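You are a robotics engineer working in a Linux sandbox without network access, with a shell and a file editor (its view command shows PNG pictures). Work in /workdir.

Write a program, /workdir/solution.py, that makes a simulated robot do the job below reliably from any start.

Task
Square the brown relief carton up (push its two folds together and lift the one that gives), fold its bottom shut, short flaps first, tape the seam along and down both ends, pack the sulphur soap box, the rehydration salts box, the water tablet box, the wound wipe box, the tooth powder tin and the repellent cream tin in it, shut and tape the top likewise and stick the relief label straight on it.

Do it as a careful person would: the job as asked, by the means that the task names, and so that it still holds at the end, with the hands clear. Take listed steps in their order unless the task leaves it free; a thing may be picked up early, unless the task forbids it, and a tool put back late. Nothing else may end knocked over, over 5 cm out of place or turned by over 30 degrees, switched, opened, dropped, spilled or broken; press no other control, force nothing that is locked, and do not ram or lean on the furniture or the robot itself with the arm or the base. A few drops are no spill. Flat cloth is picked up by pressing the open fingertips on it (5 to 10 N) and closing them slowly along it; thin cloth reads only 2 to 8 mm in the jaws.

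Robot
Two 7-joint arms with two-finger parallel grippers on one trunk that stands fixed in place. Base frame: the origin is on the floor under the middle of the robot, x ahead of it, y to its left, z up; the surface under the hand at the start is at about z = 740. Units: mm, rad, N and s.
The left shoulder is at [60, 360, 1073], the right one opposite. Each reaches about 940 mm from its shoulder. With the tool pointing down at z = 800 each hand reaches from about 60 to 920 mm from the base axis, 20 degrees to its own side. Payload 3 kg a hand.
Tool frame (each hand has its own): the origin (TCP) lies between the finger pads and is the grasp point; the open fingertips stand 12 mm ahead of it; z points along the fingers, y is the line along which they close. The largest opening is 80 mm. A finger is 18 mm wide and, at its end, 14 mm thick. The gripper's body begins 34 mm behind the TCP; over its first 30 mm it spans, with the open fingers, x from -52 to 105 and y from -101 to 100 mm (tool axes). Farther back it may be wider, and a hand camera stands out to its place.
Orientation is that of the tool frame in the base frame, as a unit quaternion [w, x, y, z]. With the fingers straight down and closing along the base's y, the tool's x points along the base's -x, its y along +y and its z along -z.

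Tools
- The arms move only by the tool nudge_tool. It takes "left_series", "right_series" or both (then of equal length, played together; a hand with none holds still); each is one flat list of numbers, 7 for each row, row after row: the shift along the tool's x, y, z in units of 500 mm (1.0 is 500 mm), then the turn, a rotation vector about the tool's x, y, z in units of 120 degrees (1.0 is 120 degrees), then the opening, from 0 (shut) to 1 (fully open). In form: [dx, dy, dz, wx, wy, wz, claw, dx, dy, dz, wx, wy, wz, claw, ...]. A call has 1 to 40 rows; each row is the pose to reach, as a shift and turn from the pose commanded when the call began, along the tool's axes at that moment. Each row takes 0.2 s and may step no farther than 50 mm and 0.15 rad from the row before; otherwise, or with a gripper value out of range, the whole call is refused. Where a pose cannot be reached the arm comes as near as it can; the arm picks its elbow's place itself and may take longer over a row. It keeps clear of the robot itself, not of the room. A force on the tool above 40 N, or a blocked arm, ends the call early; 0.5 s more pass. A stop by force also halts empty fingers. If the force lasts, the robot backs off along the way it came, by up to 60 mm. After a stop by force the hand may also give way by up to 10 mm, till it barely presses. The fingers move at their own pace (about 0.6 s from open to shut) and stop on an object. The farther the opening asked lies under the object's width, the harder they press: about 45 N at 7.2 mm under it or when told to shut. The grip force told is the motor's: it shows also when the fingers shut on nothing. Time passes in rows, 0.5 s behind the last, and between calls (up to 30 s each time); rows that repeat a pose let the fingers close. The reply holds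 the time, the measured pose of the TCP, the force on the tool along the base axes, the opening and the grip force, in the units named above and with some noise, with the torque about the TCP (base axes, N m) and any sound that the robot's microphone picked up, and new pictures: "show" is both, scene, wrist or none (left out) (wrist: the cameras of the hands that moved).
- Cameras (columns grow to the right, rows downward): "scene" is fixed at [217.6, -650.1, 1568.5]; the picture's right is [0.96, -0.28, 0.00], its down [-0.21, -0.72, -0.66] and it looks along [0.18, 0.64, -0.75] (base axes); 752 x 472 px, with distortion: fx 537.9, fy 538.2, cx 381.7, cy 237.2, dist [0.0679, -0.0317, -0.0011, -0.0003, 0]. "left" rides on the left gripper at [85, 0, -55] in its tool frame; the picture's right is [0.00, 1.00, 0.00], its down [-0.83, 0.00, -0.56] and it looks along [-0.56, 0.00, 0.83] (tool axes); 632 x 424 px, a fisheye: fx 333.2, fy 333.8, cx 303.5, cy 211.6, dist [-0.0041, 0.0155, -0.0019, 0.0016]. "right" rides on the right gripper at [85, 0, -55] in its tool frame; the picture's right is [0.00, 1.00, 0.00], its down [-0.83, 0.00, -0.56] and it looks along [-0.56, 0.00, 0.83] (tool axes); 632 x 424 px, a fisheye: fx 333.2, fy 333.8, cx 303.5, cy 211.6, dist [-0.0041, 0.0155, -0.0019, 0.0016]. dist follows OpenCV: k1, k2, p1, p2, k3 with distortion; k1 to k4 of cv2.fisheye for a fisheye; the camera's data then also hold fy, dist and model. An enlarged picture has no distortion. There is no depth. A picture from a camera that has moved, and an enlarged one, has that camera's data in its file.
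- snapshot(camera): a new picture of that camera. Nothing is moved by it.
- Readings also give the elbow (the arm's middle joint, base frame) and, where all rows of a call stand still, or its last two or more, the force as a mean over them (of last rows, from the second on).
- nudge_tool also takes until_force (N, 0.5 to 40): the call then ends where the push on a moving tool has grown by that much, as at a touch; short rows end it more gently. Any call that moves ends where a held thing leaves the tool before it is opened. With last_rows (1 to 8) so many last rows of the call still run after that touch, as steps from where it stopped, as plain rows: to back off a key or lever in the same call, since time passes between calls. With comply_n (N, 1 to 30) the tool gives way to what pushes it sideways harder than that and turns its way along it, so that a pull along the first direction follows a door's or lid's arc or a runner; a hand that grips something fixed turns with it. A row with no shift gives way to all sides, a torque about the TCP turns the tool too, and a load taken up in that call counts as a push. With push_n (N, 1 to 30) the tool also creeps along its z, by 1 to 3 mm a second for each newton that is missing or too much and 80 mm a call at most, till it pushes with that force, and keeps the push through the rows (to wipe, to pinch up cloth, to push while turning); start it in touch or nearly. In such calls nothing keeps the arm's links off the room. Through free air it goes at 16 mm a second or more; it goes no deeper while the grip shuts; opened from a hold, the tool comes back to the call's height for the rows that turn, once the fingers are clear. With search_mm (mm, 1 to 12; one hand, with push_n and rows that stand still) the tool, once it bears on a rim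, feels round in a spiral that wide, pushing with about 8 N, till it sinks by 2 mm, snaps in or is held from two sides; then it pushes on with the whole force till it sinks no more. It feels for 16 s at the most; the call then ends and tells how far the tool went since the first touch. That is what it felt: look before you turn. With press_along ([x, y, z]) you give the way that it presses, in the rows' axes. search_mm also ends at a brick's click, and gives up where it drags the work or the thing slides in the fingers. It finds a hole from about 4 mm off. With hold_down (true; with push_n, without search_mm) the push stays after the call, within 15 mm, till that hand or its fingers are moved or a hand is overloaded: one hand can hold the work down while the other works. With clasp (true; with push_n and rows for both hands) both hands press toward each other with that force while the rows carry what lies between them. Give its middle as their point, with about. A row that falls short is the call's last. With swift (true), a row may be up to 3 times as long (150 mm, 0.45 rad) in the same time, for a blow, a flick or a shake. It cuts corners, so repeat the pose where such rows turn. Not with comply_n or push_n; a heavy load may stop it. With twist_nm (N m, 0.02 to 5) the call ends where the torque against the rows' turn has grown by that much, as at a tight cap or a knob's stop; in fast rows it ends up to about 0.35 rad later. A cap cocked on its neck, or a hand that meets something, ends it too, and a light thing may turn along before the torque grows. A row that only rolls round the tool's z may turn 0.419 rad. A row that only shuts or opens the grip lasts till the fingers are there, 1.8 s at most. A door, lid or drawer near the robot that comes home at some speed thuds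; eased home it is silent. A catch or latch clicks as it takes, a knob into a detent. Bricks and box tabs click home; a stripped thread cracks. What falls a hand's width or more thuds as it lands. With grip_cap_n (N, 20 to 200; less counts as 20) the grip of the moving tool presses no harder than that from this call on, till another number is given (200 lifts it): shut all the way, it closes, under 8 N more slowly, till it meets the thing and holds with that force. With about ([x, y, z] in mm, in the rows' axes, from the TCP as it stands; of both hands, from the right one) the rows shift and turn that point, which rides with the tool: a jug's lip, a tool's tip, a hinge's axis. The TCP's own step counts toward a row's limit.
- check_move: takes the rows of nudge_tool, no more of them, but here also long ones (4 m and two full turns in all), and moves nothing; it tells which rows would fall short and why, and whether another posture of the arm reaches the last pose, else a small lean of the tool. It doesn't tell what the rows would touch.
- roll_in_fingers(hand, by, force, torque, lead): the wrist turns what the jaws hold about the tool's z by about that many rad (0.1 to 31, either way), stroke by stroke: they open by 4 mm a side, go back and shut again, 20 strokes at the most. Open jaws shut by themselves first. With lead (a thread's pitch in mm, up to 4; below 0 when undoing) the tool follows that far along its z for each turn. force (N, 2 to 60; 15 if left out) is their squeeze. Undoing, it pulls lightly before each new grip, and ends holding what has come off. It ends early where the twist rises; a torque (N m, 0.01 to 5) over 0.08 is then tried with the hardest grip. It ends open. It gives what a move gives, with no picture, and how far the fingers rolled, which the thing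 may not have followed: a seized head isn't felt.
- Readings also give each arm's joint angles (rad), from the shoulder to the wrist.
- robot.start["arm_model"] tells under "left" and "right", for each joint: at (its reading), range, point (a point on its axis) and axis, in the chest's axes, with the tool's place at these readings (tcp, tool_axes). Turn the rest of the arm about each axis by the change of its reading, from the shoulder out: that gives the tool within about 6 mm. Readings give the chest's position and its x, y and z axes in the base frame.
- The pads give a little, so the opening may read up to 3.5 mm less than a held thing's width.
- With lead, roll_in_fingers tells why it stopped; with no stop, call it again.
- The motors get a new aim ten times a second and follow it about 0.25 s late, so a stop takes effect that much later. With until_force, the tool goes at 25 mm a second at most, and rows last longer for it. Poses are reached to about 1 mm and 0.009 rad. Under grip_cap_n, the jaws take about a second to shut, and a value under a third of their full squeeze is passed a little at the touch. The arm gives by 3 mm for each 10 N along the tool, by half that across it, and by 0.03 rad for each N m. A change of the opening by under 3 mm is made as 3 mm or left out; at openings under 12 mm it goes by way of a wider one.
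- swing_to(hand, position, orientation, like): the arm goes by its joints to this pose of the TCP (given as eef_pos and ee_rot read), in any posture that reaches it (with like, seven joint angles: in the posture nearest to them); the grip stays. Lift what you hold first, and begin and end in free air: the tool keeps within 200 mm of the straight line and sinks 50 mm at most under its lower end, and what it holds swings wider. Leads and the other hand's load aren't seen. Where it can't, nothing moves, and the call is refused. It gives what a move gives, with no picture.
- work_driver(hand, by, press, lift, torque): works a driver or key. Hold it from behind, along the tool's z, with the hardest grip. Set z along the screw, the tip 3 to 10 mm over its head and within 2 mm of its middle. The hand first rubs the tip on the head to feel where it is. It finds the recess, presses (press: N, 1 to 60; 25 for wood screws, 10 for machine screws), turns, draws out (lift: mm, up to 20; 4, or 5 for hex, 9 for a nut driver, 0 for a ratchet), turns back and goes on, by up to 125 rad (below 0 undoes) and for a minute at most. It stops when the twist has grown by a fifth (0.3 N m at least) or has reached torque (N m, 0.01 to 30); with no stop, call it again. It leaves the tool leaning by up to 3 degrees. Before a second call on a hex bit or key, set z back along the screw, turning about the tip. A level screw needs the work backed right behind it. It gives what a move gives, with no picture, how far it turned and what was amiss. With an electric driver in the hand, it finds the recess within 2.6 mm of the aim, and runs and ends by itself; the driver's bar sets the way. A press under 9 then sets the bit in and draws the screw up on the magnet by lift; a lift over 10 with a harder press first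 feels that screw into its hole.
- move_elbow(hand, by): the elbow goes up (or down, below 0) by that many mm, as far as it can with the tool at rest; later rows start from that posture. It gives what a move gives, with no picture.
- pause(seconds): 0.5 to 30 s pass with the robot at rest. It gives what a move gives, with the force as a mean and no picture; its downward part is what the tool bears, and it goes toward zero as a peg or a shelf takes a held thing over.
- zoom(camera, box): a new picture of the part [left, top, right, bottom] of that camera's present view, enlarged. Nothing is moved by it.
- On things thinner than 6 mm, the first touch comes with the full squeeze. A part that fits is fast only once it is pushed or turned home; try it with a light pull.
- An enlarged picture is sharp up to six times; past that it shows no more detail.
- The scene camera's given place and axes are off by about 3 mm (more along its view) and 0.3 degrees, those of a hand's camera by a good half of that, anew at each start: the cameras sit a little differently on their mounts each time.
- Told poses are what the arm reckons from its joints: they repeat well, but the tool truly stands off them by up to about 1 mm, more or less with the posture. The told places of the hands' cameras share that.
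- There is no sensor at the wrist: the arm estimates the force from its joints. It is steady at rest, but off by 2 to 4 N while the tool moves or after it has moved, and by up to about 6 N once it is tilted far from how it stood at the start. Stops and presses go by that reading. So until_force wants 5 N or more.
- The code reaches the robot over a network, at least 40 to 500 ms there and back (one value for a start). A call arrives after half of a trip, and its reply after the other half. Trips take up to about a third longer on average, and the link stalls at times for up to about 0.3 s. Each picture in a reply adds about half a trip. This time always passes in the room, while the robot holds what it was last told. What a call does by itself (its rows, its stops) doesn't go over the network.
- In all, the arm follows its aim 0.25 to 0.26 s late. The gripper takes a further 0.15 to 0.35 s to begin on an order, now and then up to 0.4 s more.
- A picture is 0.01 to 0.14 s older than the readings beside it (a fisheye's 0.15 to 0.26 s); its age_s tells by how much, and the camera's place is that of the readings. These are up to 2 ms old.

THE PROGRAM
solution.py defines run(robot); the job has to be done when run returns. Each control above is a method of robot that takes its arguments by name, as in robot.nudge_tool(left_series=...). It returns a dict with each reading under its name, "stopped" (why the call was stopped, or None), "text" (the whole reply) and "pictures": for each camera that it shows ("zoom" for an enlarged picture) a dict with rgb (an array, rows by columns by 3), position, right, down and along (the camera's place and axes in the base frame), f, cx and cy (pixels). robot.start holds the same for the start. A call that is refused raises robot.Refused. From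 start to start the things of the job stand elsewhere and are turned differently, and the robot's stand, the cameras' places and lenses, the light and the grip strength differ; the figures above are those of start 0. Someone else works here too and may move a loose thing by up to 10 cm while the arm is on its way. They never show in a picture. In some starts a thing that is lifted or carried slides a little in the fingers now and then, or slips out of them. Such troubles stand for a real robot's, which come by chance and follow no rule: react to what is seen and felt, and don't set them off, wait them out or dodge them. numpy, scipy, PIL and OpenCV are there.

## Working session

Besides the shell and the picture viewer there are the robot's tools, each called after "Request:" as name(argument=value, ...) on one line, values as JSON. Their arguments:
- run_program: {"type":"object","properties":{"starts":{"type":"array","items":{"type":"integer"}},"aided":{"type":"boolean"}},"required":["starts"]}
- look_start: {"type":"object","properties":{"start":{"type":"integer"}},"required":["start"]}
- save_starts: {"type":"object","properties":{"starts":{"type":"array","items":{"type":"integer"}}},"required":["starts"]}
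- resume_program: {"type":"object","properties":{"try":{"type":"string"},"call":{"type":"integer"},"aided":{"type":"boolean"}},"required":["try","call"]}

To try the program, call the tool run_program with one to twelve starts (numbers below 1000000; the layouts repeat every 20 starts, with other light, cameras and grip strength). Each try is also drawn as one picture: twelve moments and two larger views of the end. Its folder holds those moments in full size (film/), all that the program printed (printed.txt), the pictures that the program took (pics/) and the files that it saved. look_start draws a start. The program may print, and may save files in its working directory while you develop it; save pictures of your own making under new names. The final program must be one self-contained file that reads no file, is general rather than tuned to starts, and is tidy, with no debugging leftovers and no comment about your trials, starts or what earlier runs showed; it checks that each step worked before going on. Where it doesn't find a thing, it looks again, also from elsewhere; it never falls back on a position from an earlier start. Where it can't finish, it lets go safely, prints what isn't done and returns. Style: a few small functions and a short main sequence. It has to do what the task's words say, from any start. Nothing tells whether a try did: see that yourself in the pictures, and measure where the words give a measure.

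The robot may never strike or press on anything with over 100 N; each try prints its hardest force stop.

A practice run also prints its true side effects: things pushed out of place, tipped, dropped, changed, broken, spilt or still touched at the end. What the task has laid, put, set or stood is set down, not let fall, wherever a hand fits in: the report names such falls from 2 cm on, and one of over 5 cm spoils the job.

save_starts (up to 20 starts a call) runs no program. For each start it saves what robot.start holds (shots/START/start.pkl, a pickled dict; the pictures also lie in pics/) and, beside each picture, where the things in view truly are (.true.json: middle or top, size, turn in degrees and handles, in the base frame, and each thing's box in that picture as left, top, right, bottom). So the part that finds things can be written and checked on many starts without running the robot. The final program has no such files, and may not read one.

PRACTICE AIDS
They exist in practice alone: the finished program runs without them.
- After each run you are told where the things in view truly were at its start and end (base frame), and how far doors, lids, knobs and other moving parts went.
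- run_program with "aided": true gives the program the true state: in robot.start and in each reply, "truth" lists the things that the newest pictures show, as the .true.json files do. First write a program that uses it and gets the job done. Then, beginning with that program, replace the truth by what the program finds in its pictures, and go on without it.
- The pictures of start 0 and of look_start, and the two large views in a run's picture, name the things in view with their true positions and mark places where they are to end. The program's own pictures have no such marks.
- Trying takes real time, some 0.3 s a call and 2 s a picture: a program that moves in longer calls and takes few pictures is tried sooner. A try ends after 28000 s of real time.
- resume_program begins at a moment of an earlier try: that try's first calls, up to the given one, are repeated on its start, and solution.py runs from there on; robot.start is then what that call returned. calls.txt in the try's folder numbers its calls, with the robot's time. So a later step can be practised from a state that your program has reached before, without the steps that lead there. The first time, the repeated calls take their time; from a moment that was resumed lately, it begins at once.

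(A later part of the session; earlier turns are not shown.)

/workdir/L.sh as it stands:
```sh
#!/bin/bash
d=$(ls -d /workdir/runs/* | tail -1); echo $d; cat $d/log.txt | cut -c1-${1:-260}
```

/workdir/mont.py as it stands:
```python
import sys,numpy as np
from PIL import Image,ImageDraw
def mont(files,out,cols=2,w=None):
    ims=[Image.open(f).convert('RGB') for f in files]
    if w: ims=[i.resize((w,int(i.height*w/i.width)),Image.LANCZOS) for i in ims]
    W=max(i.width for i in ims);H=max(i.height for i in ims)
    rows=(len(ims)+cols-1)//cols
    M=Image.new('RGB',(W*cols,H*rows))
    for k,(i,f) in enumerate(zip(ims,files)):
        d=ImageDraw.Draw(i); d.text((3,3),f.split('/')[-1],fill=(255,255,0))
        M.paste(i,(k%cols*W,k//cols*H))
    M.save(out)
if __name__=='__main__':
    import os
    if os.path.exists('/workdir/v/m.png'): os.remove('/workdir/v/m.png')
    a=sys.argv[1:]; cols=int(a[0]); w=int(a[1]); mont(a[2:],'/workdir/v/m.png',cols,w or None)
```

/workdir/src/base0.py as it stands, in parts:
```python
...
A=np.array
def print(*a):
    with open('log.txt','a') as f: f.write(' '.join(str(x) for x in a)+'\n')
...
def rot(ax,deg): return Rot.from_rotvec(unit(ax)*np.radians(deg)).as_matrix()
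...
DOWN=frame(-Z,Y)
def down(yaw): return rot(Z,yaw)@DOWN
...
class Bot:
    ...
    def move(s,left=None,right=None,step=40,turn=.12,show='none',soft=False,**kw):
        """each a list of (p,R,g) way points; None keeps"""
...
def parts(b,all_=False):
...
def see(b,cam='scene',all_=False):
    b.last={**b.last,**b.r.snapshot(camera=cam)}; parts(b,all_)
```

View /workdir/v/m.png

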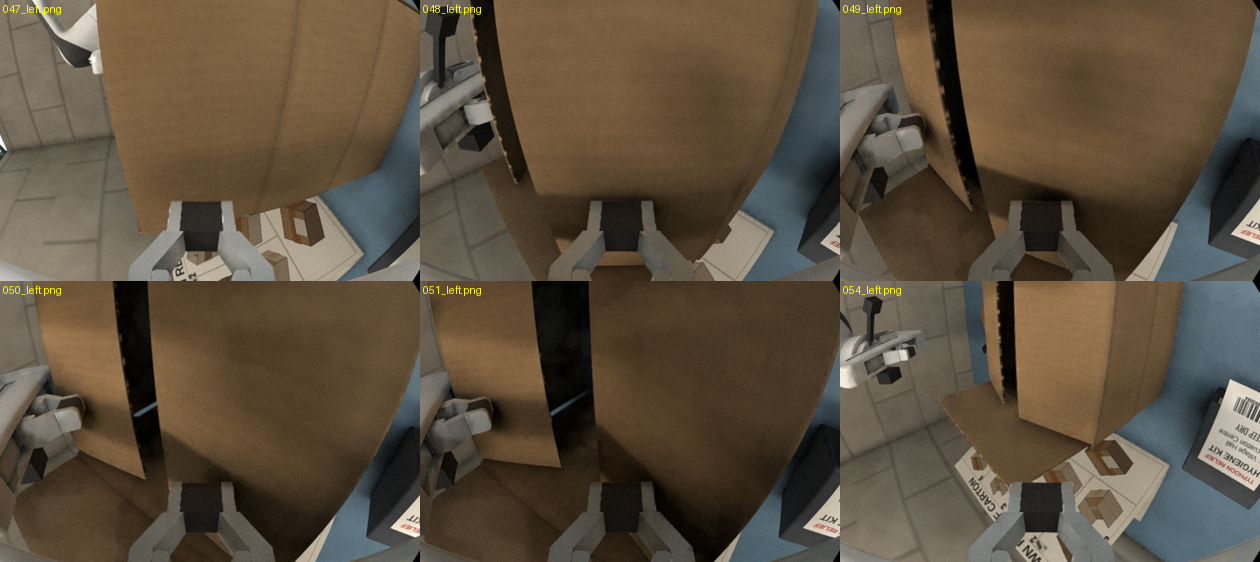

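```bash
cd /workdir; tail -2 runs/023_start8/calls.txt; cat > src/e1.py <<'E'
sd=lambda a:np.sin(np.radians(a)); cd=lambda a:np.cos(np.radians(a))
def J(b): print('   q',b.last['left_joint angles'],b.last['right_joint angles'])
def main(b):
    o=A([452,-289,926.5]); 
    def pin(o,yaw,dz=0,g=0): return (o+rot(Z,yaw)@A([-97,0,75+dz]),down(90+yaw),g)
    b.move(left=([420,50,1150],DOWN,60),right=pin(o,-1.7,120,60)); J(b)
    b.move(right=pin(o,-1.7,0,60)); b.move(right=[pin(o,-1.7)]*5,show='scene'); parts(b)
    o2=A([460,-270,926.5])
    b.move(right=[pin(o+(o2-o)*t,-1.7-73.3*t,1) for t in np.linspace(0,1,12)],show='scene'); parts(b); J(b)
    b.move(right=[pin(o2,-75,0,60)]*4+[pin(o2,-75,80,60)],show='scene'); parts(b)
    o=o2; Rc=rot(Z,15)
    def push(f,al,rho=58,out=0):
        W={}
        for h,s in(('left',1),('right',-1)):
            R=Rc@rot(X,-s*al)@down(-s*90)
            W[h]=(o+Rc@A([0,s*(97+out-rho*sd(f)+3*cd(f)),rho*cd(f)+5*sd(f)])+(9 if f+al<90 else -9 if f>75 else 0)*R[:,0]-12*R[:,2],R,50)
        return W
    def go(K,**kw):
        W=[push(*k) for k in K]
        b.move(left=[w['left'] for w in W],right=[w['right'] for w in W],show='both',**kw); parts(b)
    go([(0,10,170,40),(0,25,62,30)]); J(b)
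    go([(f,25) for f in range(0,31,10)])
    go([(f,25) for f in range(40,61,10)])
    go([(f,25) for f in (70,80)])
    go([(f,25) for f in (85,90)])
    b.r.pause(seconds=30)
    go([(70,25),(45,25),(30,25,80),(0,10,170,40)])
    b.r.pause(seconds=10); see(b)
E
cat src/base0.py src/e1.py > solution.py
```

```text
39 148.1 s pause
40 148.3 s snapshot
```

Request:
resume_program(try="023_start8", call=38, aided=true)

```text
start 8: the program ran to its end; ended at 158 s after 8 calls; force stops 1, the hardest at 57 N; side effects: relief carton back bottom is still touched; relief carton front bottom is still touched; picture: runs/024_start8/film.png
truly, at the start (base frame, mm): brown relief carton middle [403.0, -235.0, 742.0], turned -90.0 degrees; sulphur soap box middle [279.0, -74.0, 754.0], turned 87.0 degrees; brown relief carton inside top [363.0, -235.0, 838.0], turned -90.0 degrees; rehydration salts box middle [400.0, 62.0, 756.0], turned -102.0 degrees; water tablet box middle [271.0, 114.0, 752.0], turned 140.0 degrees; wound wipe box middle [604.0, 161.0, 755.0], turned -171.0 degrees; tooth powder tin middle [418.0, 173.0, 757.0], turned -168.0 degrees; repellent cream tin middle [504.0, 170.0, 754.0], turned 111.0 degrees; relief label middle [516.0, -34.0, 815.0], turned -90.0 degrees; carton leaflet middle [757.0, -330.0, 873.0], turned -90.0 degrees; label feeder middle [544.0, -34.0, 777.0], turned -90.0 degrees; brown relief carton back top flap middle [497.0, -425.0, 752.0], turned to 0.0 degrees (shut 90.0, open 0.0); brown relief carton left top flap middle [493.0, -220.0, 749.0], turned to 0.0 degrees (shut 90.0, open 0.0); brown relief carton right top flap middle [493.0, -440.0, 745.0], turned to -0.0 degrees (shut 90.0, open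 0.0); brown relief carton front top flap middle [497.0, -235.0, 742.0], turned to 0.0 degrees (shut 90.0, open 0.0); brown relief carton back wall middle [403.0, -425.0, 752.0], turned to 178.0 degrees (shut 90.0, open 0.0)
truly, at the end (base frame, mm): brown relief carton middle [436.0, -178.0, 881.0], turned -165.0 degrees; sulphur soap box middle [279.0, -74.0, 754.0], turned 87.0 degrees; rehydration salts box middle [400.0, 62.0, 756.0], turned -102.0 degrees; tooth powder tin middle [418.0, 173.0, 757.0], turned -168.0 degrees; repellent cream tin middle [504.0, 170.0, 754.0], turned 111.0 degrees; relief label middle [516.0, -34.0, 815.0], turned -90.0 degrees; brown relief carton front bottom flap middle [437.0, -184.0, 975.0], turned to 6.5 degrees (shut 90.0, open 0.0); brown relief carton back bottom flap middle [484.0, -360.0, 975.0], turned to 6.8 degrees (shut 90.0, open 0.0); brown relief carton back wall middle [486.0, -365.0, 881.0], turned to 90.1 degrees (shut 90.0, open 0.0); brown relief carton left bottom flap middle [524.0, -255.0, 938.0], turned to 71.8 degrees (shut 90.0, open 0.0); brown relief carton right bottom flap middle [397.0, -289.0, 937.0], turned to 73.2 degrees (shut 90.0, open 0.0); brown relief carton left wall middle [569.0, -243.0, 881.0], turned to 89.9 degrees (shut 90.0, open 0.0); brown relief carton right wall middle [353.0, -301.0, 881.0], turned to 89.9 degrees (shut 90.0, open 0.0); brown relief carton front top flap middle [436.0, -178.0, 788.0], turned to -0.1 degrees (shut 90.0, open 0.0); brown relief carton back top flap middle [485.0, -364.0, 788.0], turned to 1.6 degrees (shut 90.0, open 0.0); brown relief carton left top flap middle [569.0, -243.0, 792.0], turned to 0.0 degrees (shut 90.0, open 0.0)
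truly, parts that move: brown relief carton back top flap turns from 90 (shut) to 0 (open) degrees: 0 at the start, -0.3 to 1.9 on the way, 1.6 at the end; brown relief carton left top flap turns from 90 (shut) to 0 (open) degrees: 0 at the start, 0 to 0 on the way, 0 at the end; brown relief carton right top flap turns from 90 (shut) to 0 (open) degrees: -0 at the start, -0 to -0 on the way, -0 at the end; brown relief carton front top flap turns from 90 (shut) to 0 (open) degrees: 0 at the start, -0.5 to 1.1 on the way, -0.1 at the end; brown relief carton back wall turns from 90 (shut) to 0 (open) degrees: 178 at the start, 88.4 to 178 on the way, 90.1 at the end; brown relief carton left wall turns from 90 (shut) to 0 (open) degrees: 90.3 at the start, 89.9 to 91.6 on the way, 89.9 at the end; brown relief carton right wall turns from 90 (shut) to 0 (open) degrees: 90.3 at the start, 89.9 to 91.6 on the way, 89.9 at the end; brown relief carton left bottom flap turns from 90 (shut) to 0 (open) degrees: 0 at the start, 0 to 118.5 on the way, 71.8 at the end
```

```bash
cd /workdir; ./L.sh 170; d=$(ls -d runs/* | tail -1); python3 mont.py 3 420 $(ls $d/pics/*scene.png | tail -6)
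```

```text
/workdir/runs/024_start8
[141] l [420, 51, 1150] e[0, 1, 0] 0.00 F[1, -1, -3] 
[141] r [355, -286, 1122] e[0, 1, 0] 0.00 F[0, 0, -1] 
   q [0.298, -0.288, 0.37, 2.157, 0.108, 1.255, 0.62] [0.824, -0.923, -0.449, 2.639, -0.363, 1.388, -0.929]
[142] r [355, -286, 1001] e[0, 1, 0] 0.01 F[2, 0, -1] 
[145] r [355, -285, 1002] e[0, 1, 0] 0.01 F[2, -1, -1] w3.1 g29.8 
   T C [354.0, -286.0, 881.0] yaw -92.0 tilt 90 | fbf 0 | ftf 1 | kbf 0 | kw 90 | lbf 72 | lw 90 | rbf 73 | rw 90
[148] r [435, -176, 1003] e[0, 0, 0] 0.01 F[1, -1, -1] w3.1 g30.3 
   T C [433.0, -175.0, 883.0] yaw -165.0 tilt 90 | fbf 0 | ftf 1 | kbf 0 | kw 88 | lbf 72 | lw 92 | rbf 73 | rw 92
   q [0.298, -0.288, 0.37, 2.157, 0.108, 1.255, 0.618] [0.752, -0.312, -0.298, 2.585, -0.112, 0.859, 0.278]
[150] r [435, -176, 1082] e[1, 0, 1] 0.01 F[2, -1, -2] 
   T C [433.0, -175.0, 881.0] yaw -165.0 tilt 90 | fbf 0 | ftf 1 | kbf 0 | kw 88 | lbf 72 | lw 92 | rbf 73 | rw 92
[155] l [423, -131, 996] e[0, 0, 0] 0.00 F[2, 1, -1] 
[155] r [497, -408, 995] e[0, 0, -1] 0.01 F[0, 0, 0] 
   T C [433.0, -175.0, 881.0] yaw -165.0 tilt 90 | fbf 0 | ftf 1 | kbf 0 | ktf 0 | kw 88 | lbf 72 | lw 92 | rbf 73 | rw 92
   q [0.449, 0.159, 0.485, 2.241, 0.253, 0.363, -0.614] [1.197, -0.618, -1.386, 2.389, -0.225, 1.073, -1.801]
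[157] l [438, -168, 986] e[-1, 21, 0] 0.02 F[0, 4, -1] in row 4 (right hand): the force on the tool passed its limit at 57 N (t
[157] r [489, -373, 993] e[7, -22, 6] 0.01 F[2, -5, 1] in row 4 (right hand): the force on the tool passed its limit at 57 N (t
HALT stopped in row 4 (right hand): the force on the tool passed its limit at 57 N (the readings are from after the stop); the commanded pose is now the measured one
```

View /workdir/v/m.png

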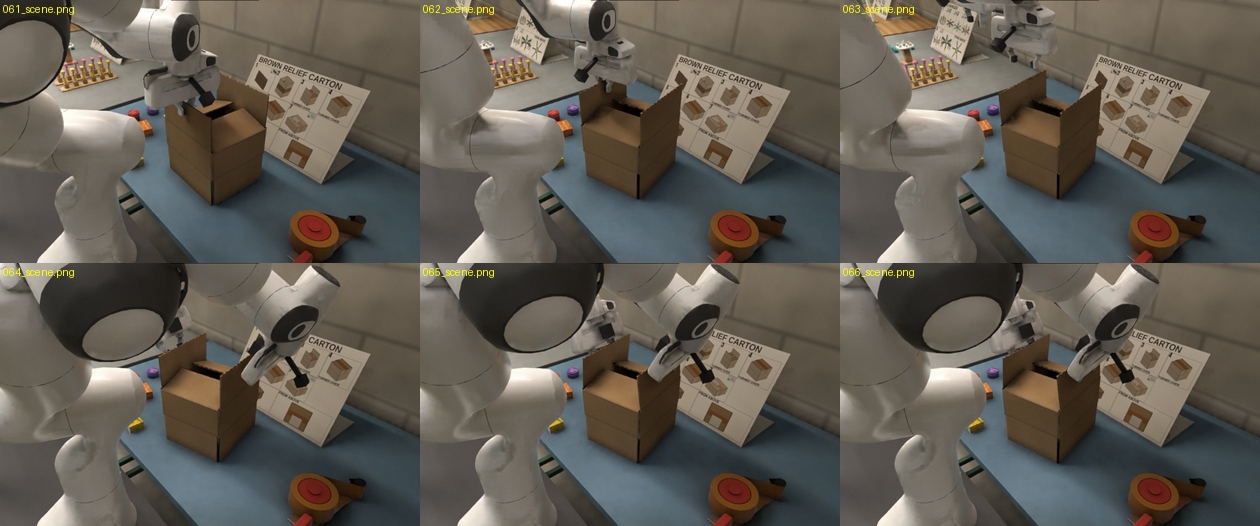

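```bash
cd /workdir; tail -9 runs/024_start8/calls.txt | tr '\n' ';'; cat > src/e1.py <<'E'
sd=lambda a:np.sin(np.radians(a)); cd=lambda a:np.cos(np.radians(a))
def J(b): print('   q',b.last['left_joint angles'],b.last['right_joint angles'])
def main(b):
    o=A([459,-269,926.5]); Rc=rot(Z,15)
    def push(s,f,al,rho=50,out=0,x=0):
        R=Rc@rot(X,-s*al)@down(-s*90)
        return (o+Rc@A([x,s*(97+out-rho*sd(f)+3*cd(f)),rho*cd(f)+5*sd(f)])+(9 if f+al<88 else -9 if f+al>92 else 0)*R[:,0]*(-1 if 0 else 1)*(1)-12*R[:,2],R,50)
    def hold(z,al,y=-25):
        R=Rc@rot(X,al)@down(-90)
        return (o+Rc@A([0,y,z])-12*R[:,2],R,80)
    b.move(right=[(o+[0,-25,200],down(15),80),hold(150,0)],left=push(1,0,45,150,80)); J(b)
    b.move(right=hold(40,0),left=push(1,0,45,45,30))
    b.move(right=hold(-2,0),step=10,show='both'); parts(b)
    b.move(right=hold(2,30),show='both'); parts(b); J(b)
    b.move(left=[push(1,f,45,45) for f in range(0,56,11)],show='both'); parts(b)
    b.move(right=[hold(60,30,-55),hold(160,10,-150)],show='scene'); parts(b)
    b.move(left=[push(1,f,al,50) for f,al in((65,40),(75,35),(85,30),(90,30))],show='scene'); parts(b)
    b.move(right=[(o+[0,-230,200],down(15),50),push(-1,0,25,170,60),push(-1,0,25,60,30)]); J(b)
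    b.move(right=[push(-1,f,30,56) for f in range(0,91,10)],show='scene'); parts(b)
    b.r.pause(seconds=30)
    K=[(70,30),(45,30),(30,25,80),(0,10,170,40)]
    b.move(left=[push(1,*k) for k in K],right=[push(-1,*k) for k in K],show='both'); parts(b)
E
cat src/base0.py src/e1.py > solution.py
```

```text
38 137.0 s nudge_tool;39 141.1 s nudge_tool;40 142.4 s nudge_tool;41 145.2 s nudge_tool;42 148.4 s nudge_tool;43 150.5 s nudge_tool;44 154.9 s nudge_tool;45 156.9 s nudge_tool;46 157.4 s snapshot;
```

Request:
resume_program(try="024_start8", call=43, aided=true)

```text
start 8: the program ran to its end; ended at 179 s after 11 calls; force stops 1, the hardest at 61 N; side effects: relief carton back bottom is still touched; relief carton front bottom is still touched; picture: runs/025_start8/film.png
truly, at the start (base frame, mm): brown relief carton middle [403.0, -235.0, 742.0], turned -90.0 degrees; sulphur soap box middle [279.0, -74.0, 754.0], turned 87.0 degrees; brown relief carton inside top [363.0, -235.0, 838.0], turned -90.0 degrees; rehydration salts box middle [400.0, 62.0, 756.0], turned -102.0 degrees; water tablet box middle [271.0, 114.0, 752.0], turned 140.0 degrees; wound wipe box middle [604.0, 161.0, 755.0], turned -171.0 degrees; tooth powder tin middle [418.0, 173.0, 757.0], turned -168.0 degrees; repellent cream tin middle [504.0, 170.0, 754.0], turned 111.0 degrees; relief label middle [516.0, -34.0, 815.0], turned -90.0 degrees; carton leaflet middle [757.0, -330.0, 873.0], turned -90.0 degrees; label feeder middle [544.0, -34.0, 777.0], turned -90.0 degrees; brown relief carton back top flap middle [497.0, -425.0, 752.0], turned to 0.0 degrees (shut 90.0, open 0.0); brown relief carton left top flap middle [493.0, -220.0, 749.0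], turned to 0.0 degrees (shut 90.0, open 0.0); brown relief carton right top flap middle [493.0, -440.0, 745.0], turned to -0.0 degrees (shut 90.0, open 0.0); brown relief carton front top flap middle [497.0, -235.0, 742.0], turned to 0.0 degrees (shut 90.0, open 0.0); brown relief carton back wall middle [403.0, -425.0, 752.0], turned to 178.0 degrees (shut 90.0, open 0.0)
truly, at the end (base frame, mm): brown relief carton middle [454.0, -228.0, 881.0], turned -165.0 degrees; sulphur soap box middle [279.0, -74.0, 754.0], turned 87.0 degrees; brown relief carton inside top [479.0, -322.0, 921.0], turned -165.0 degrees; rehydration salts box middle [400.0, 62.0, 756.0], turned -102.0 degrees; wound wipe box middle [604.0, 161.0, 755.0], turned -171.0 degrees; tooth powder tin middle [418.0, 173.0, 757.0], turned -168.0 degrees; repellent cream tin middle [504.0, 170.0, 754.0], turned 111.0 degrees; relief label middle [516.0, -34.0, 815.0], turned -90.0 degrees; brown relief carton front bottom flap middle [455.0, -233.0, 975.0], turned to 6.3 degrees (shut 90.0, open 0.0); brown relief carton right bottom flap middle [415.0, -339.0, 937.0], turned to 73.1 degrees (shut 90.0, open 0.0); brown relief carton left bottom flap middle [543.0, -305.0, 938.0], turned to 71.5 degrees (shut 90.0, open 0.0); brown relief carton back bottom flap middle [502.0, -410.0, 975.0], turned to 7.0 degrees (shut 90.0, open 0.0); brown relief carton back wall middle [504.0, -415.0, 881.0], turned to 90.2 degrees (shut 90.0, open 0.0); brown relief carton right wall middle [371.0, -351.0, 881.0], turned to 89.8 degrees (shut 90.0, open 0.0); brown relief carton left wall middle [587.0, -293.0, 881.0], turned to 89.8 degrees (shut 90.0, open 0.0); brown relief carton front top flap middle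 [454.0, -229.0, 788.0], turned to 1.2 degrees (shut 90.0, open 0.0)
truly, parts that move: brown relief carton back top flap turns from 90 (shut) to 0 (open) degrees: 0 at the start, -0.8 to 1.9 on the way, -0.8 at the end; brown relief carton left top flap turns from 90 (shut) to 0 (open) degrees: 0 at the start, 0 to 0 on the way, 0 at the end; brown relief carton right top flap turns from 90 (shut) to 0 (open) degrees: -0 at the start, -0 to -0 on the way, -0 at the end; brown relief carton front top flap turns from 90 (shut) to 0 (open) degrees: 0 at the start, 0 to 1.2 on the way, 1.2 at the end; brown relief carton back wall turns from 90 (shut) to 0 (open) degrees: 178 at the start, 88.4 to 178 on the way, 90.2 at the end; brown relief carton left bottom flap turns from 90 (shut) to 0 (open) degrees: 71.8 at the start, 71.3 to 96.5 on the way, 71.5 at the end; brown relief carton right bottom flap turns from 90 (shut) to 0 (open) degrees: 73.3 at the start, 72.9 to 98.2 on the way, 73.1 at the end; brown relief carton left wall turns from 90 (shut) to 0 (open) degrees: 90 at the start, 88.6 to 91.6 on the way, 89.8 at the end
```

```bash
cd /workdir; ./L.sh 170; d=$(ls -d runs/* | tail -1); python3 mont.py 3 420 $(ls $d/pics/*scene.png | tail -6)
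```

```text
/workdir/runs/025_start8
[157] l [408, -81, 1078] e[0, 0, 0] 0.00 F[1, -2, -1] 
[157] r [465, -294, 1088] e[-1, 0, -1] 0.01 F[1, -1, 0] 
   q [0.937, -0.143, 0.01, 2.414, 1.138, 0.276, -1.381] [0.365, -0.438, -0.183, 2.468, -0.093, 1.114, 1.555]
[158] l [421, -130, 974] e[0, -1, 0] 0.00 F[0, -1, 0] 
[158] r [464, -294, 979] e[-1, 0, 0] 0.01 F[2, 0, 0] 
[160] r [464, -294, 938] e[-1, -1, 1] 0.01 F[1, -1, 3] 
   T C [433.0, -175.0, 881.0] yaw -165.0 tilt 90 | fbf 0 | kbf 0 | ktf 0 | kw 88 | lbf 90 | lw 92 | rbf 90 | rtf -0 | rw 92
[162] r [468, -300, 943] e[0, -1, 4] 0.03 F[0, 0, 12] 
   T C [440.0, -180.0, 890.0] yaw -165.0 tilt 93 | fbf 0 | kbf -9 | ktf 1 | kw 90 | lbf 90 | lw 90 | rbf 90 | rtf -0 | rw 90
   q [0.967, 0.192, 0.038, 2.21, 1.672, 0.204, -1.894] [0.407, -0.124, -0.417, 2.571, 0.553, 0.901, 0.915]
[164] l [442, -206, 971] e[0, 1, 0] 0.00 F[0, 5, 2] 
   T C [451.0, -210.0, 901.0] yaw -165.0 tilt 97 | fbf 6 | ftf 1 | kbf 1 | kw 91 | lbf 96 | lw 89 | rbf 98 | rw 89
[166] r [498, -416, 1099] e[-1, 0, 0] 0.00 F[0, 0, -1] 
   T C [450.0, -211.0, 916.0] yaw -165.0 tilt 101 | fbf 1 | ftf 1 | kbf 1 | lbf 72 | lw 90 | rbf 73 | rtf -0 | rw 90
[168] l [448, -226, 946] e[0, 0, 0] 0.00 F[1, 1, -1] 
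   T C [460.0, -245.0, 882.0] yaw -165.0 tilt 90 | fbf 2 | ftf 1 | kbf 1 | kw 91 | lbf 71 | lw 89 | rbf 73 | rtf -0 | rw 89
[172] r [468, -485, 1123] e[-1, 0, 1] 0.01 F[1, 0, 1] 
[175] r [496, -408, 998] e[0, -1, 4] 0.01 F[-1, -1, 9] 
   q [1.26, 0.475, -0.271, 1.913, 0.799, 0.356, -0.96] [1.182, -0.63, -1.367, 2.396, -0.244, 1.07, -1.78]
[178] r [478, -324, 973] e[8, -18, 27] 0.05 F[3, -9, 12] in row 10 (right hand): the force on the tool passed its limit at 61 N (
HALT stopped in row 10 (right hand): the force on the tool passed its limit at 61 N (the readings are from after the stop); the commanded pose is now the measured one
```

View /workdir/v/m.png

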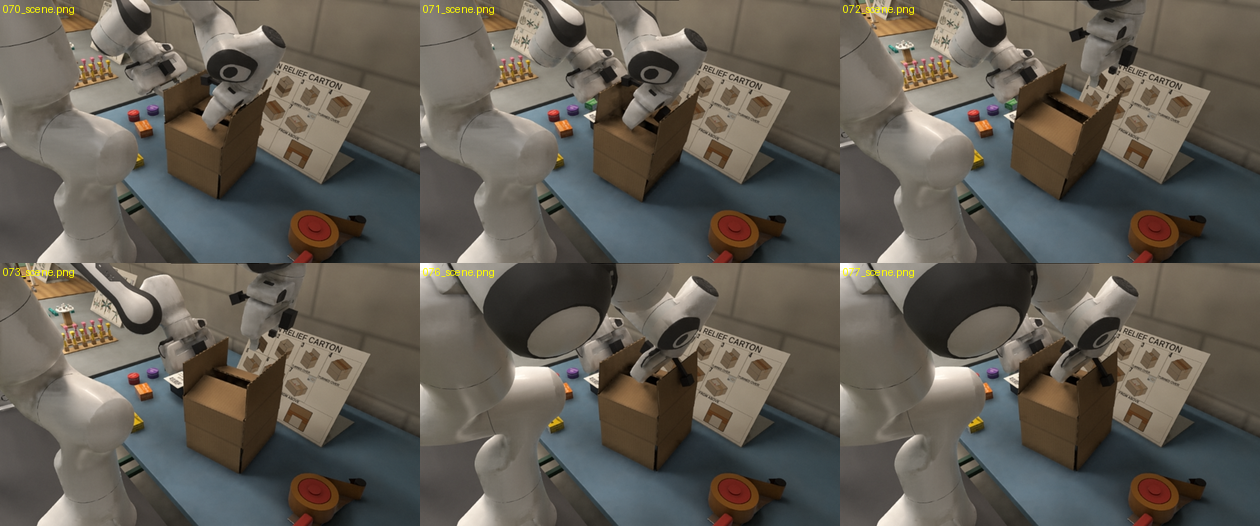

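```bash
cd /workdir; ls; ls src runs | head -80; cat src/base0.py; cat src/e1.py; cat L.sh
```

```text
L.sh
devlib.py
kin.py
mont.py
pics
runs
shots
solution.py
src
start0
v
runs:
002_start3
003_start3
004_start3
005_start3
006_start4
007_start0
007_start1
007_start2
007_start3
007_start4
007_start5
007_start6
007_start7
007_start8
007_start9
008_start8
009_start8
010_start8
011_start8
012_start3
013_start3
014_start3
015_start8
016_start8
017_start8
018_start8
019_start8
020_start8
021_start8
022_start8
023_start8
024_start8
025_start8

src:
base0.py
e1.py
gun.py
sq.py
import numpy as np, cv2, json
from scipy.spatial.transform import Rotation as Rot
from PIL import Image
A=np.array
def print(*a):
    with open('log.txt','a') as f: f.write(' '.join(str(x) for x in a)+'\n')
def unit(v): v=A(v,float); return v/np.linalg.norm(v)
def quat2R(q): return Rot.from_quat([q[1],q[2],q[3],q[0]]).as_matrix()
def R2quat(R): q=Rot.from_matrix(R).as_quat(); return [float(q[3]),float(q[0]),float(q[1]),float(q[2])]
def rot(ax,deg): return Rot.from_rotvec(unit(ax)*np.radians(deg)).as_matrix()
def frame(z,y):
    z=unit(z); y=A(y,float); y=unit(y-z*(y@z)); return np.column_stack([np.cross(y,z),y,z])
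X,Y,Z=np.eye(3)
DOWN=frame(-Z,Y)
def down(yaw): return rot(Z,yaw)@DOWN
class Halt(Exception): pass
class Bot:
    def __init__(s,robot):
        s.r=robot; s.last=robot.start; s.cmd={}; s.grip={}
        for h in('left','right'):
            s.cmd[h]=s.pose(h); s.grip[h]=min(80,s.last[h+'_grip_width'])
            if s.last[h+'_grip_force']>5: s.grip[h]=0
    def pose(s,h): return A(s.last[h+'_eef_pos'],float),quat2R(s.last[h+'_ee_rot'])
    def force(s,h): return A(s.last[h+'_force'])
    def move(s,left=None,right=None,step=40,turn=.12,show='none',soft=False,**kw):
        """each a list of (p,R,g) way points; None keeps"""
        W={h:w for h,w in(('left',left),('right',right)) if w is not None}
        W={h:([w] if isinstance(w,tuple) else w) for h,w in W.items()}
        n=max(len(w) for w in W.values())
        cur={h:(*s.cmd[h],s.grip[h]) for h in W}; rows={h:[] for h in W}
        for i in range(n):
            nxt={}
            for h in W:
                w=W[h][min(i,len(W[h])-1)]; w=tuple(w)+(None,)*(3-len(w))
                nxt[h]=tuple(c if v is None else (A(v,float) if k<2 else v) for k,(c,v) in enumerate(zip(cur[h],w)))
            m=1
            for h in W:
                m=max(m,int(np.ceil(np.linalg.norm(nxt[h][0]-cur[h][0])/step-1e-6)),int(np.ceil(Rot.from_matrix(cur[h][1].T@nxt[h][1]).magnitude()/turn-1e-6)))
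            for h in W:
                rv=Rot.from_matrix(cur[h][1].T@nxt[h][1]).as_rotvec()
                for j in range(1,m+1):
                    t=j/m
                    rows[h].append((cur[h][0]+(nxt[h][0]-cur[h][0])*t,cur[h][1]@Rot.from_rotvec(rv*t).as_matrix(),nxt[h][2]))
            cur=nxt
        N=len(next(iter(rows.values()))); k=0
        while k<N:
            args={}; e=min(N,k+40)
            for h in W:
                p0,R0=s.cmd[h]; ser=[]
                for j in range(k,e):
                    if Rot.from_matrix(R0.T@rows[h][j][1]).magnitude()>2.0: e=j;break
            for h in W:
                p0,R0=s.cmd[h]; ser=[]
                for p,R,g in rows[h][k:e]:
                    ser+=list(R0.T@(p-p0)/500)+list(Rot.from_matrix(R0.T@R).as_rotvec()/np.radians(120))+[g/80]
                args[h+'_series']=[float(x) for x in ser]
            s.last=s.r.nudge_tool(show=show if e==N else 'none',**args,**kw)
            st=s.last['stopped']
            for h in W:
                p,R,g=rows[h][e-1]; s.grip[h]=g
                mp,mR=s.pose(h)
                err=np.linalg.norm(mp-p); er=Rot.from_matrix(mR.T@R).magnitude()
                s.cmd[h]=(mp,mR) if st or err>12 or er>.1 or 'push_n' in kw or 'comply_n' in kw else (p,R)
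                print(f"[{s.last['time']:.0f}] {h[0]} {mp.round().astype(int).tolist()} e{(mp-p).round().astype(int).tolist()} {er:.2f} F{s.force(h).round().astype(int).tolist()}"+(f" w{s.last[h+'_grip_width']} g{s.last[h+'_grip_force']}" if s.last[h+'_grip_force']>2 else ''),(st or '')[8:80])
            extra=[l for l in s.last['text'].split('\n') if not l.startswith(('left_','right_','time','chest','left joints','right joints','stops so far','stopped in'))]
            if extra: print('   TEXT',extra)
            if st and not any(x in kw for x in('until_force','twist_nm')) and not soft: raise Halt(st)
            if st: return st
            k=e
    def snap(s,c):
        r=s.r.snapshot(camera=c); return r
CAMP=A([85,0,-55.]); CAMA=A([-.5617,0,.8273])
def look(target,dirn,dist,right):
    """tool pose for camera looking along dirn at the target; picture right along right"""
    a=unit(dirn); r=A(right,float); r=unit(r-a*(r@a)); d=np.cross(a,r)
    Cb=np.column_stack([r,d,a]); Ct=np.column_stack([Y,np.cross(CAMA,Y),CAMA])
    R=Cb@Ct.T
    return A(target,float)-a*dist-R@CAMP,R
def project(pic,P):
    P=np.atleast_2d(A(P,float))-pic['position']
    c=np.stack([P@pic['right'],P@pic['down'],P@pic['along']],-1)
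    f=pic['f'];fy=pic.get('fy',f);d=pic.get('dist')
    if pic.get('model')=='fisheye':
        r=np.hypot(c[...,0],c[...,1])+1e-9; t=np.arctan2(r,c[...,2]); t2=t*t
        k=t*(1+t2*(d[0]+t2*(d[1]+t2*(d[2]+t2*d[3]))))/r
        x,y=c[...,0]*k,c[...,1]*k
    else:
        x,y=c[...,0]/c[...,2],c[...,1]/c[...,2]
        if d is not None:
            r2=x*x+y*y;k=1+r2*(d[0]+r2*(d[1]+r2*d[4]))
            x,y=x*k+2*d[2]*x*y+d[3]*(r2+2*x*x),y*k+d[2]*(r2+2*y*y)+2*d[3]*x*y
    return np.stack([f*x+pic['cx'],fy*y+pic['cy']],-1)
def zoomat(b,cam,P,half=70):
    pic=b.r.snapshot(camera=cam)['pictures'][cam] if cam not in b.last['pictures'] else b.last['pictures'][cam]
    u,v=project(pic,P)[0]; H,W=pic['rgb'].shape[:2]
    u=np.clip(u,half,W-half);v=np.clip(v,half,H-half)
    return b.r.zoom(camera=cam,box=[int(u-half),int(v-half),int(u+half),int(v+half)])['pictures']['zoom']
def T(b,name,r=None):
    for t in (r or b.last).get('truth',[]):
        if t['name']==name: return t
def parts(b,all_=False):
    out=[]
    for t in b.last.get('truth',[]):
        n=t['name']
        if n=='brown relief carton': out.append(f"C {t['centre']} yaw {t['yaw']} tilt {t['tilt']}")
        elif 'now' in t: out.append(f"{''.join(w[0] if w!='back' else 'k' for w in n[20:].split())} {t['now']:.0f}")
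        elif ('gun' in n or 'label'==n[-5:] or 'tape' in n) and all_: out.append(f"{n} {t.get('centre')} {t.get('yaw')} {t.get('tilt')} {t.get('size')}")
    print('   T',' | '.join(sorted(out)))

def run(robot):
    b=Bot(robot)
    try: main(b)
    except Halt as e:
        print('HALT',e); r=robot.snapshot(camera='scene')
def see(b,cam='scene',all_=False):
    b.last={**b.last,**b.r.snapshot(camera=cam)}; parts(b,all_)
sd=lambda a:np.sin(np.radians(a)); cd=lambda a:np.cos(np.radians(a))
def J(b): print('   q',b.last['left_joint angles'],b.last['right_joint angles'])
def main(b):
    o=A([459,-269,926.5]); Rc=rot(Z,15)
    def push(s,f,al,rho=50,out=0,x=0):
        R=Rc@rot(X,-s*al)@down(-s*90)
        return (o+Rc@A([x,s*(97+out-rho*sd(f)+3*cd(f)),rho*cd(f)+5*sd(f)])+(9 if f+al<88 else -9 if f+al>92 else 0)*R[:,0]*(-1 if 0 else 1)*(1)-12*R[:,2],R,50)
    def hold(z,al,y=-25):
        R=Rc@rot(X,al)@down(-90)
        return (o+Rc@A([0,y,z])-12*R[:,2],R,80)
    b.move(right=[(o+[0,-25,200],down(15),80),hold(150,0)],left=push(1,0,45,150,80)); J(b)
    b.move(right=hold(40,0),left=push(1,0,45,45,30))
    b.move(right=hold(-2,0),step=10,show='both'); parts(b)
    b.move(right=hold(2,30),show='both'); parts(b); J(b)
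    b.move(left=[push(1,f,45,45) for f in range(0,56,11)],show='both'); parts(b)
    b.move(right=[hold(60,30,-55),hold(160,10,-150)],show='scene'); parts(b)
    b.move(left=[push(1,f,al,50) for f,al in((65,40),(75,35),(85,30),(90,30))],show='scene'); parts(b)
    b.move(right=[(o+[0,-230,200],down(15),50),push(-1,0,25,170,60),push(-1,0,25,60,30)]); J(b)
    b.move(right=[push(-1,f,30,56) for f in range(0,91,10)],show='scene'); parts(b)
    b.r.pause(seconds=30)
    K=[(70,30),(45,30),(30,25,80),(0,10,170,40)]
    b.move(left=[push(1,*k) for k in K],right=[push(-1,*k) for k in K],show='both'); parts(b)
#!/bin/bash
d=$(ls -d /workdir/runs/* | tail -1); echo $d; cat $d/log.txt | cut -c1-${1:-260}
```

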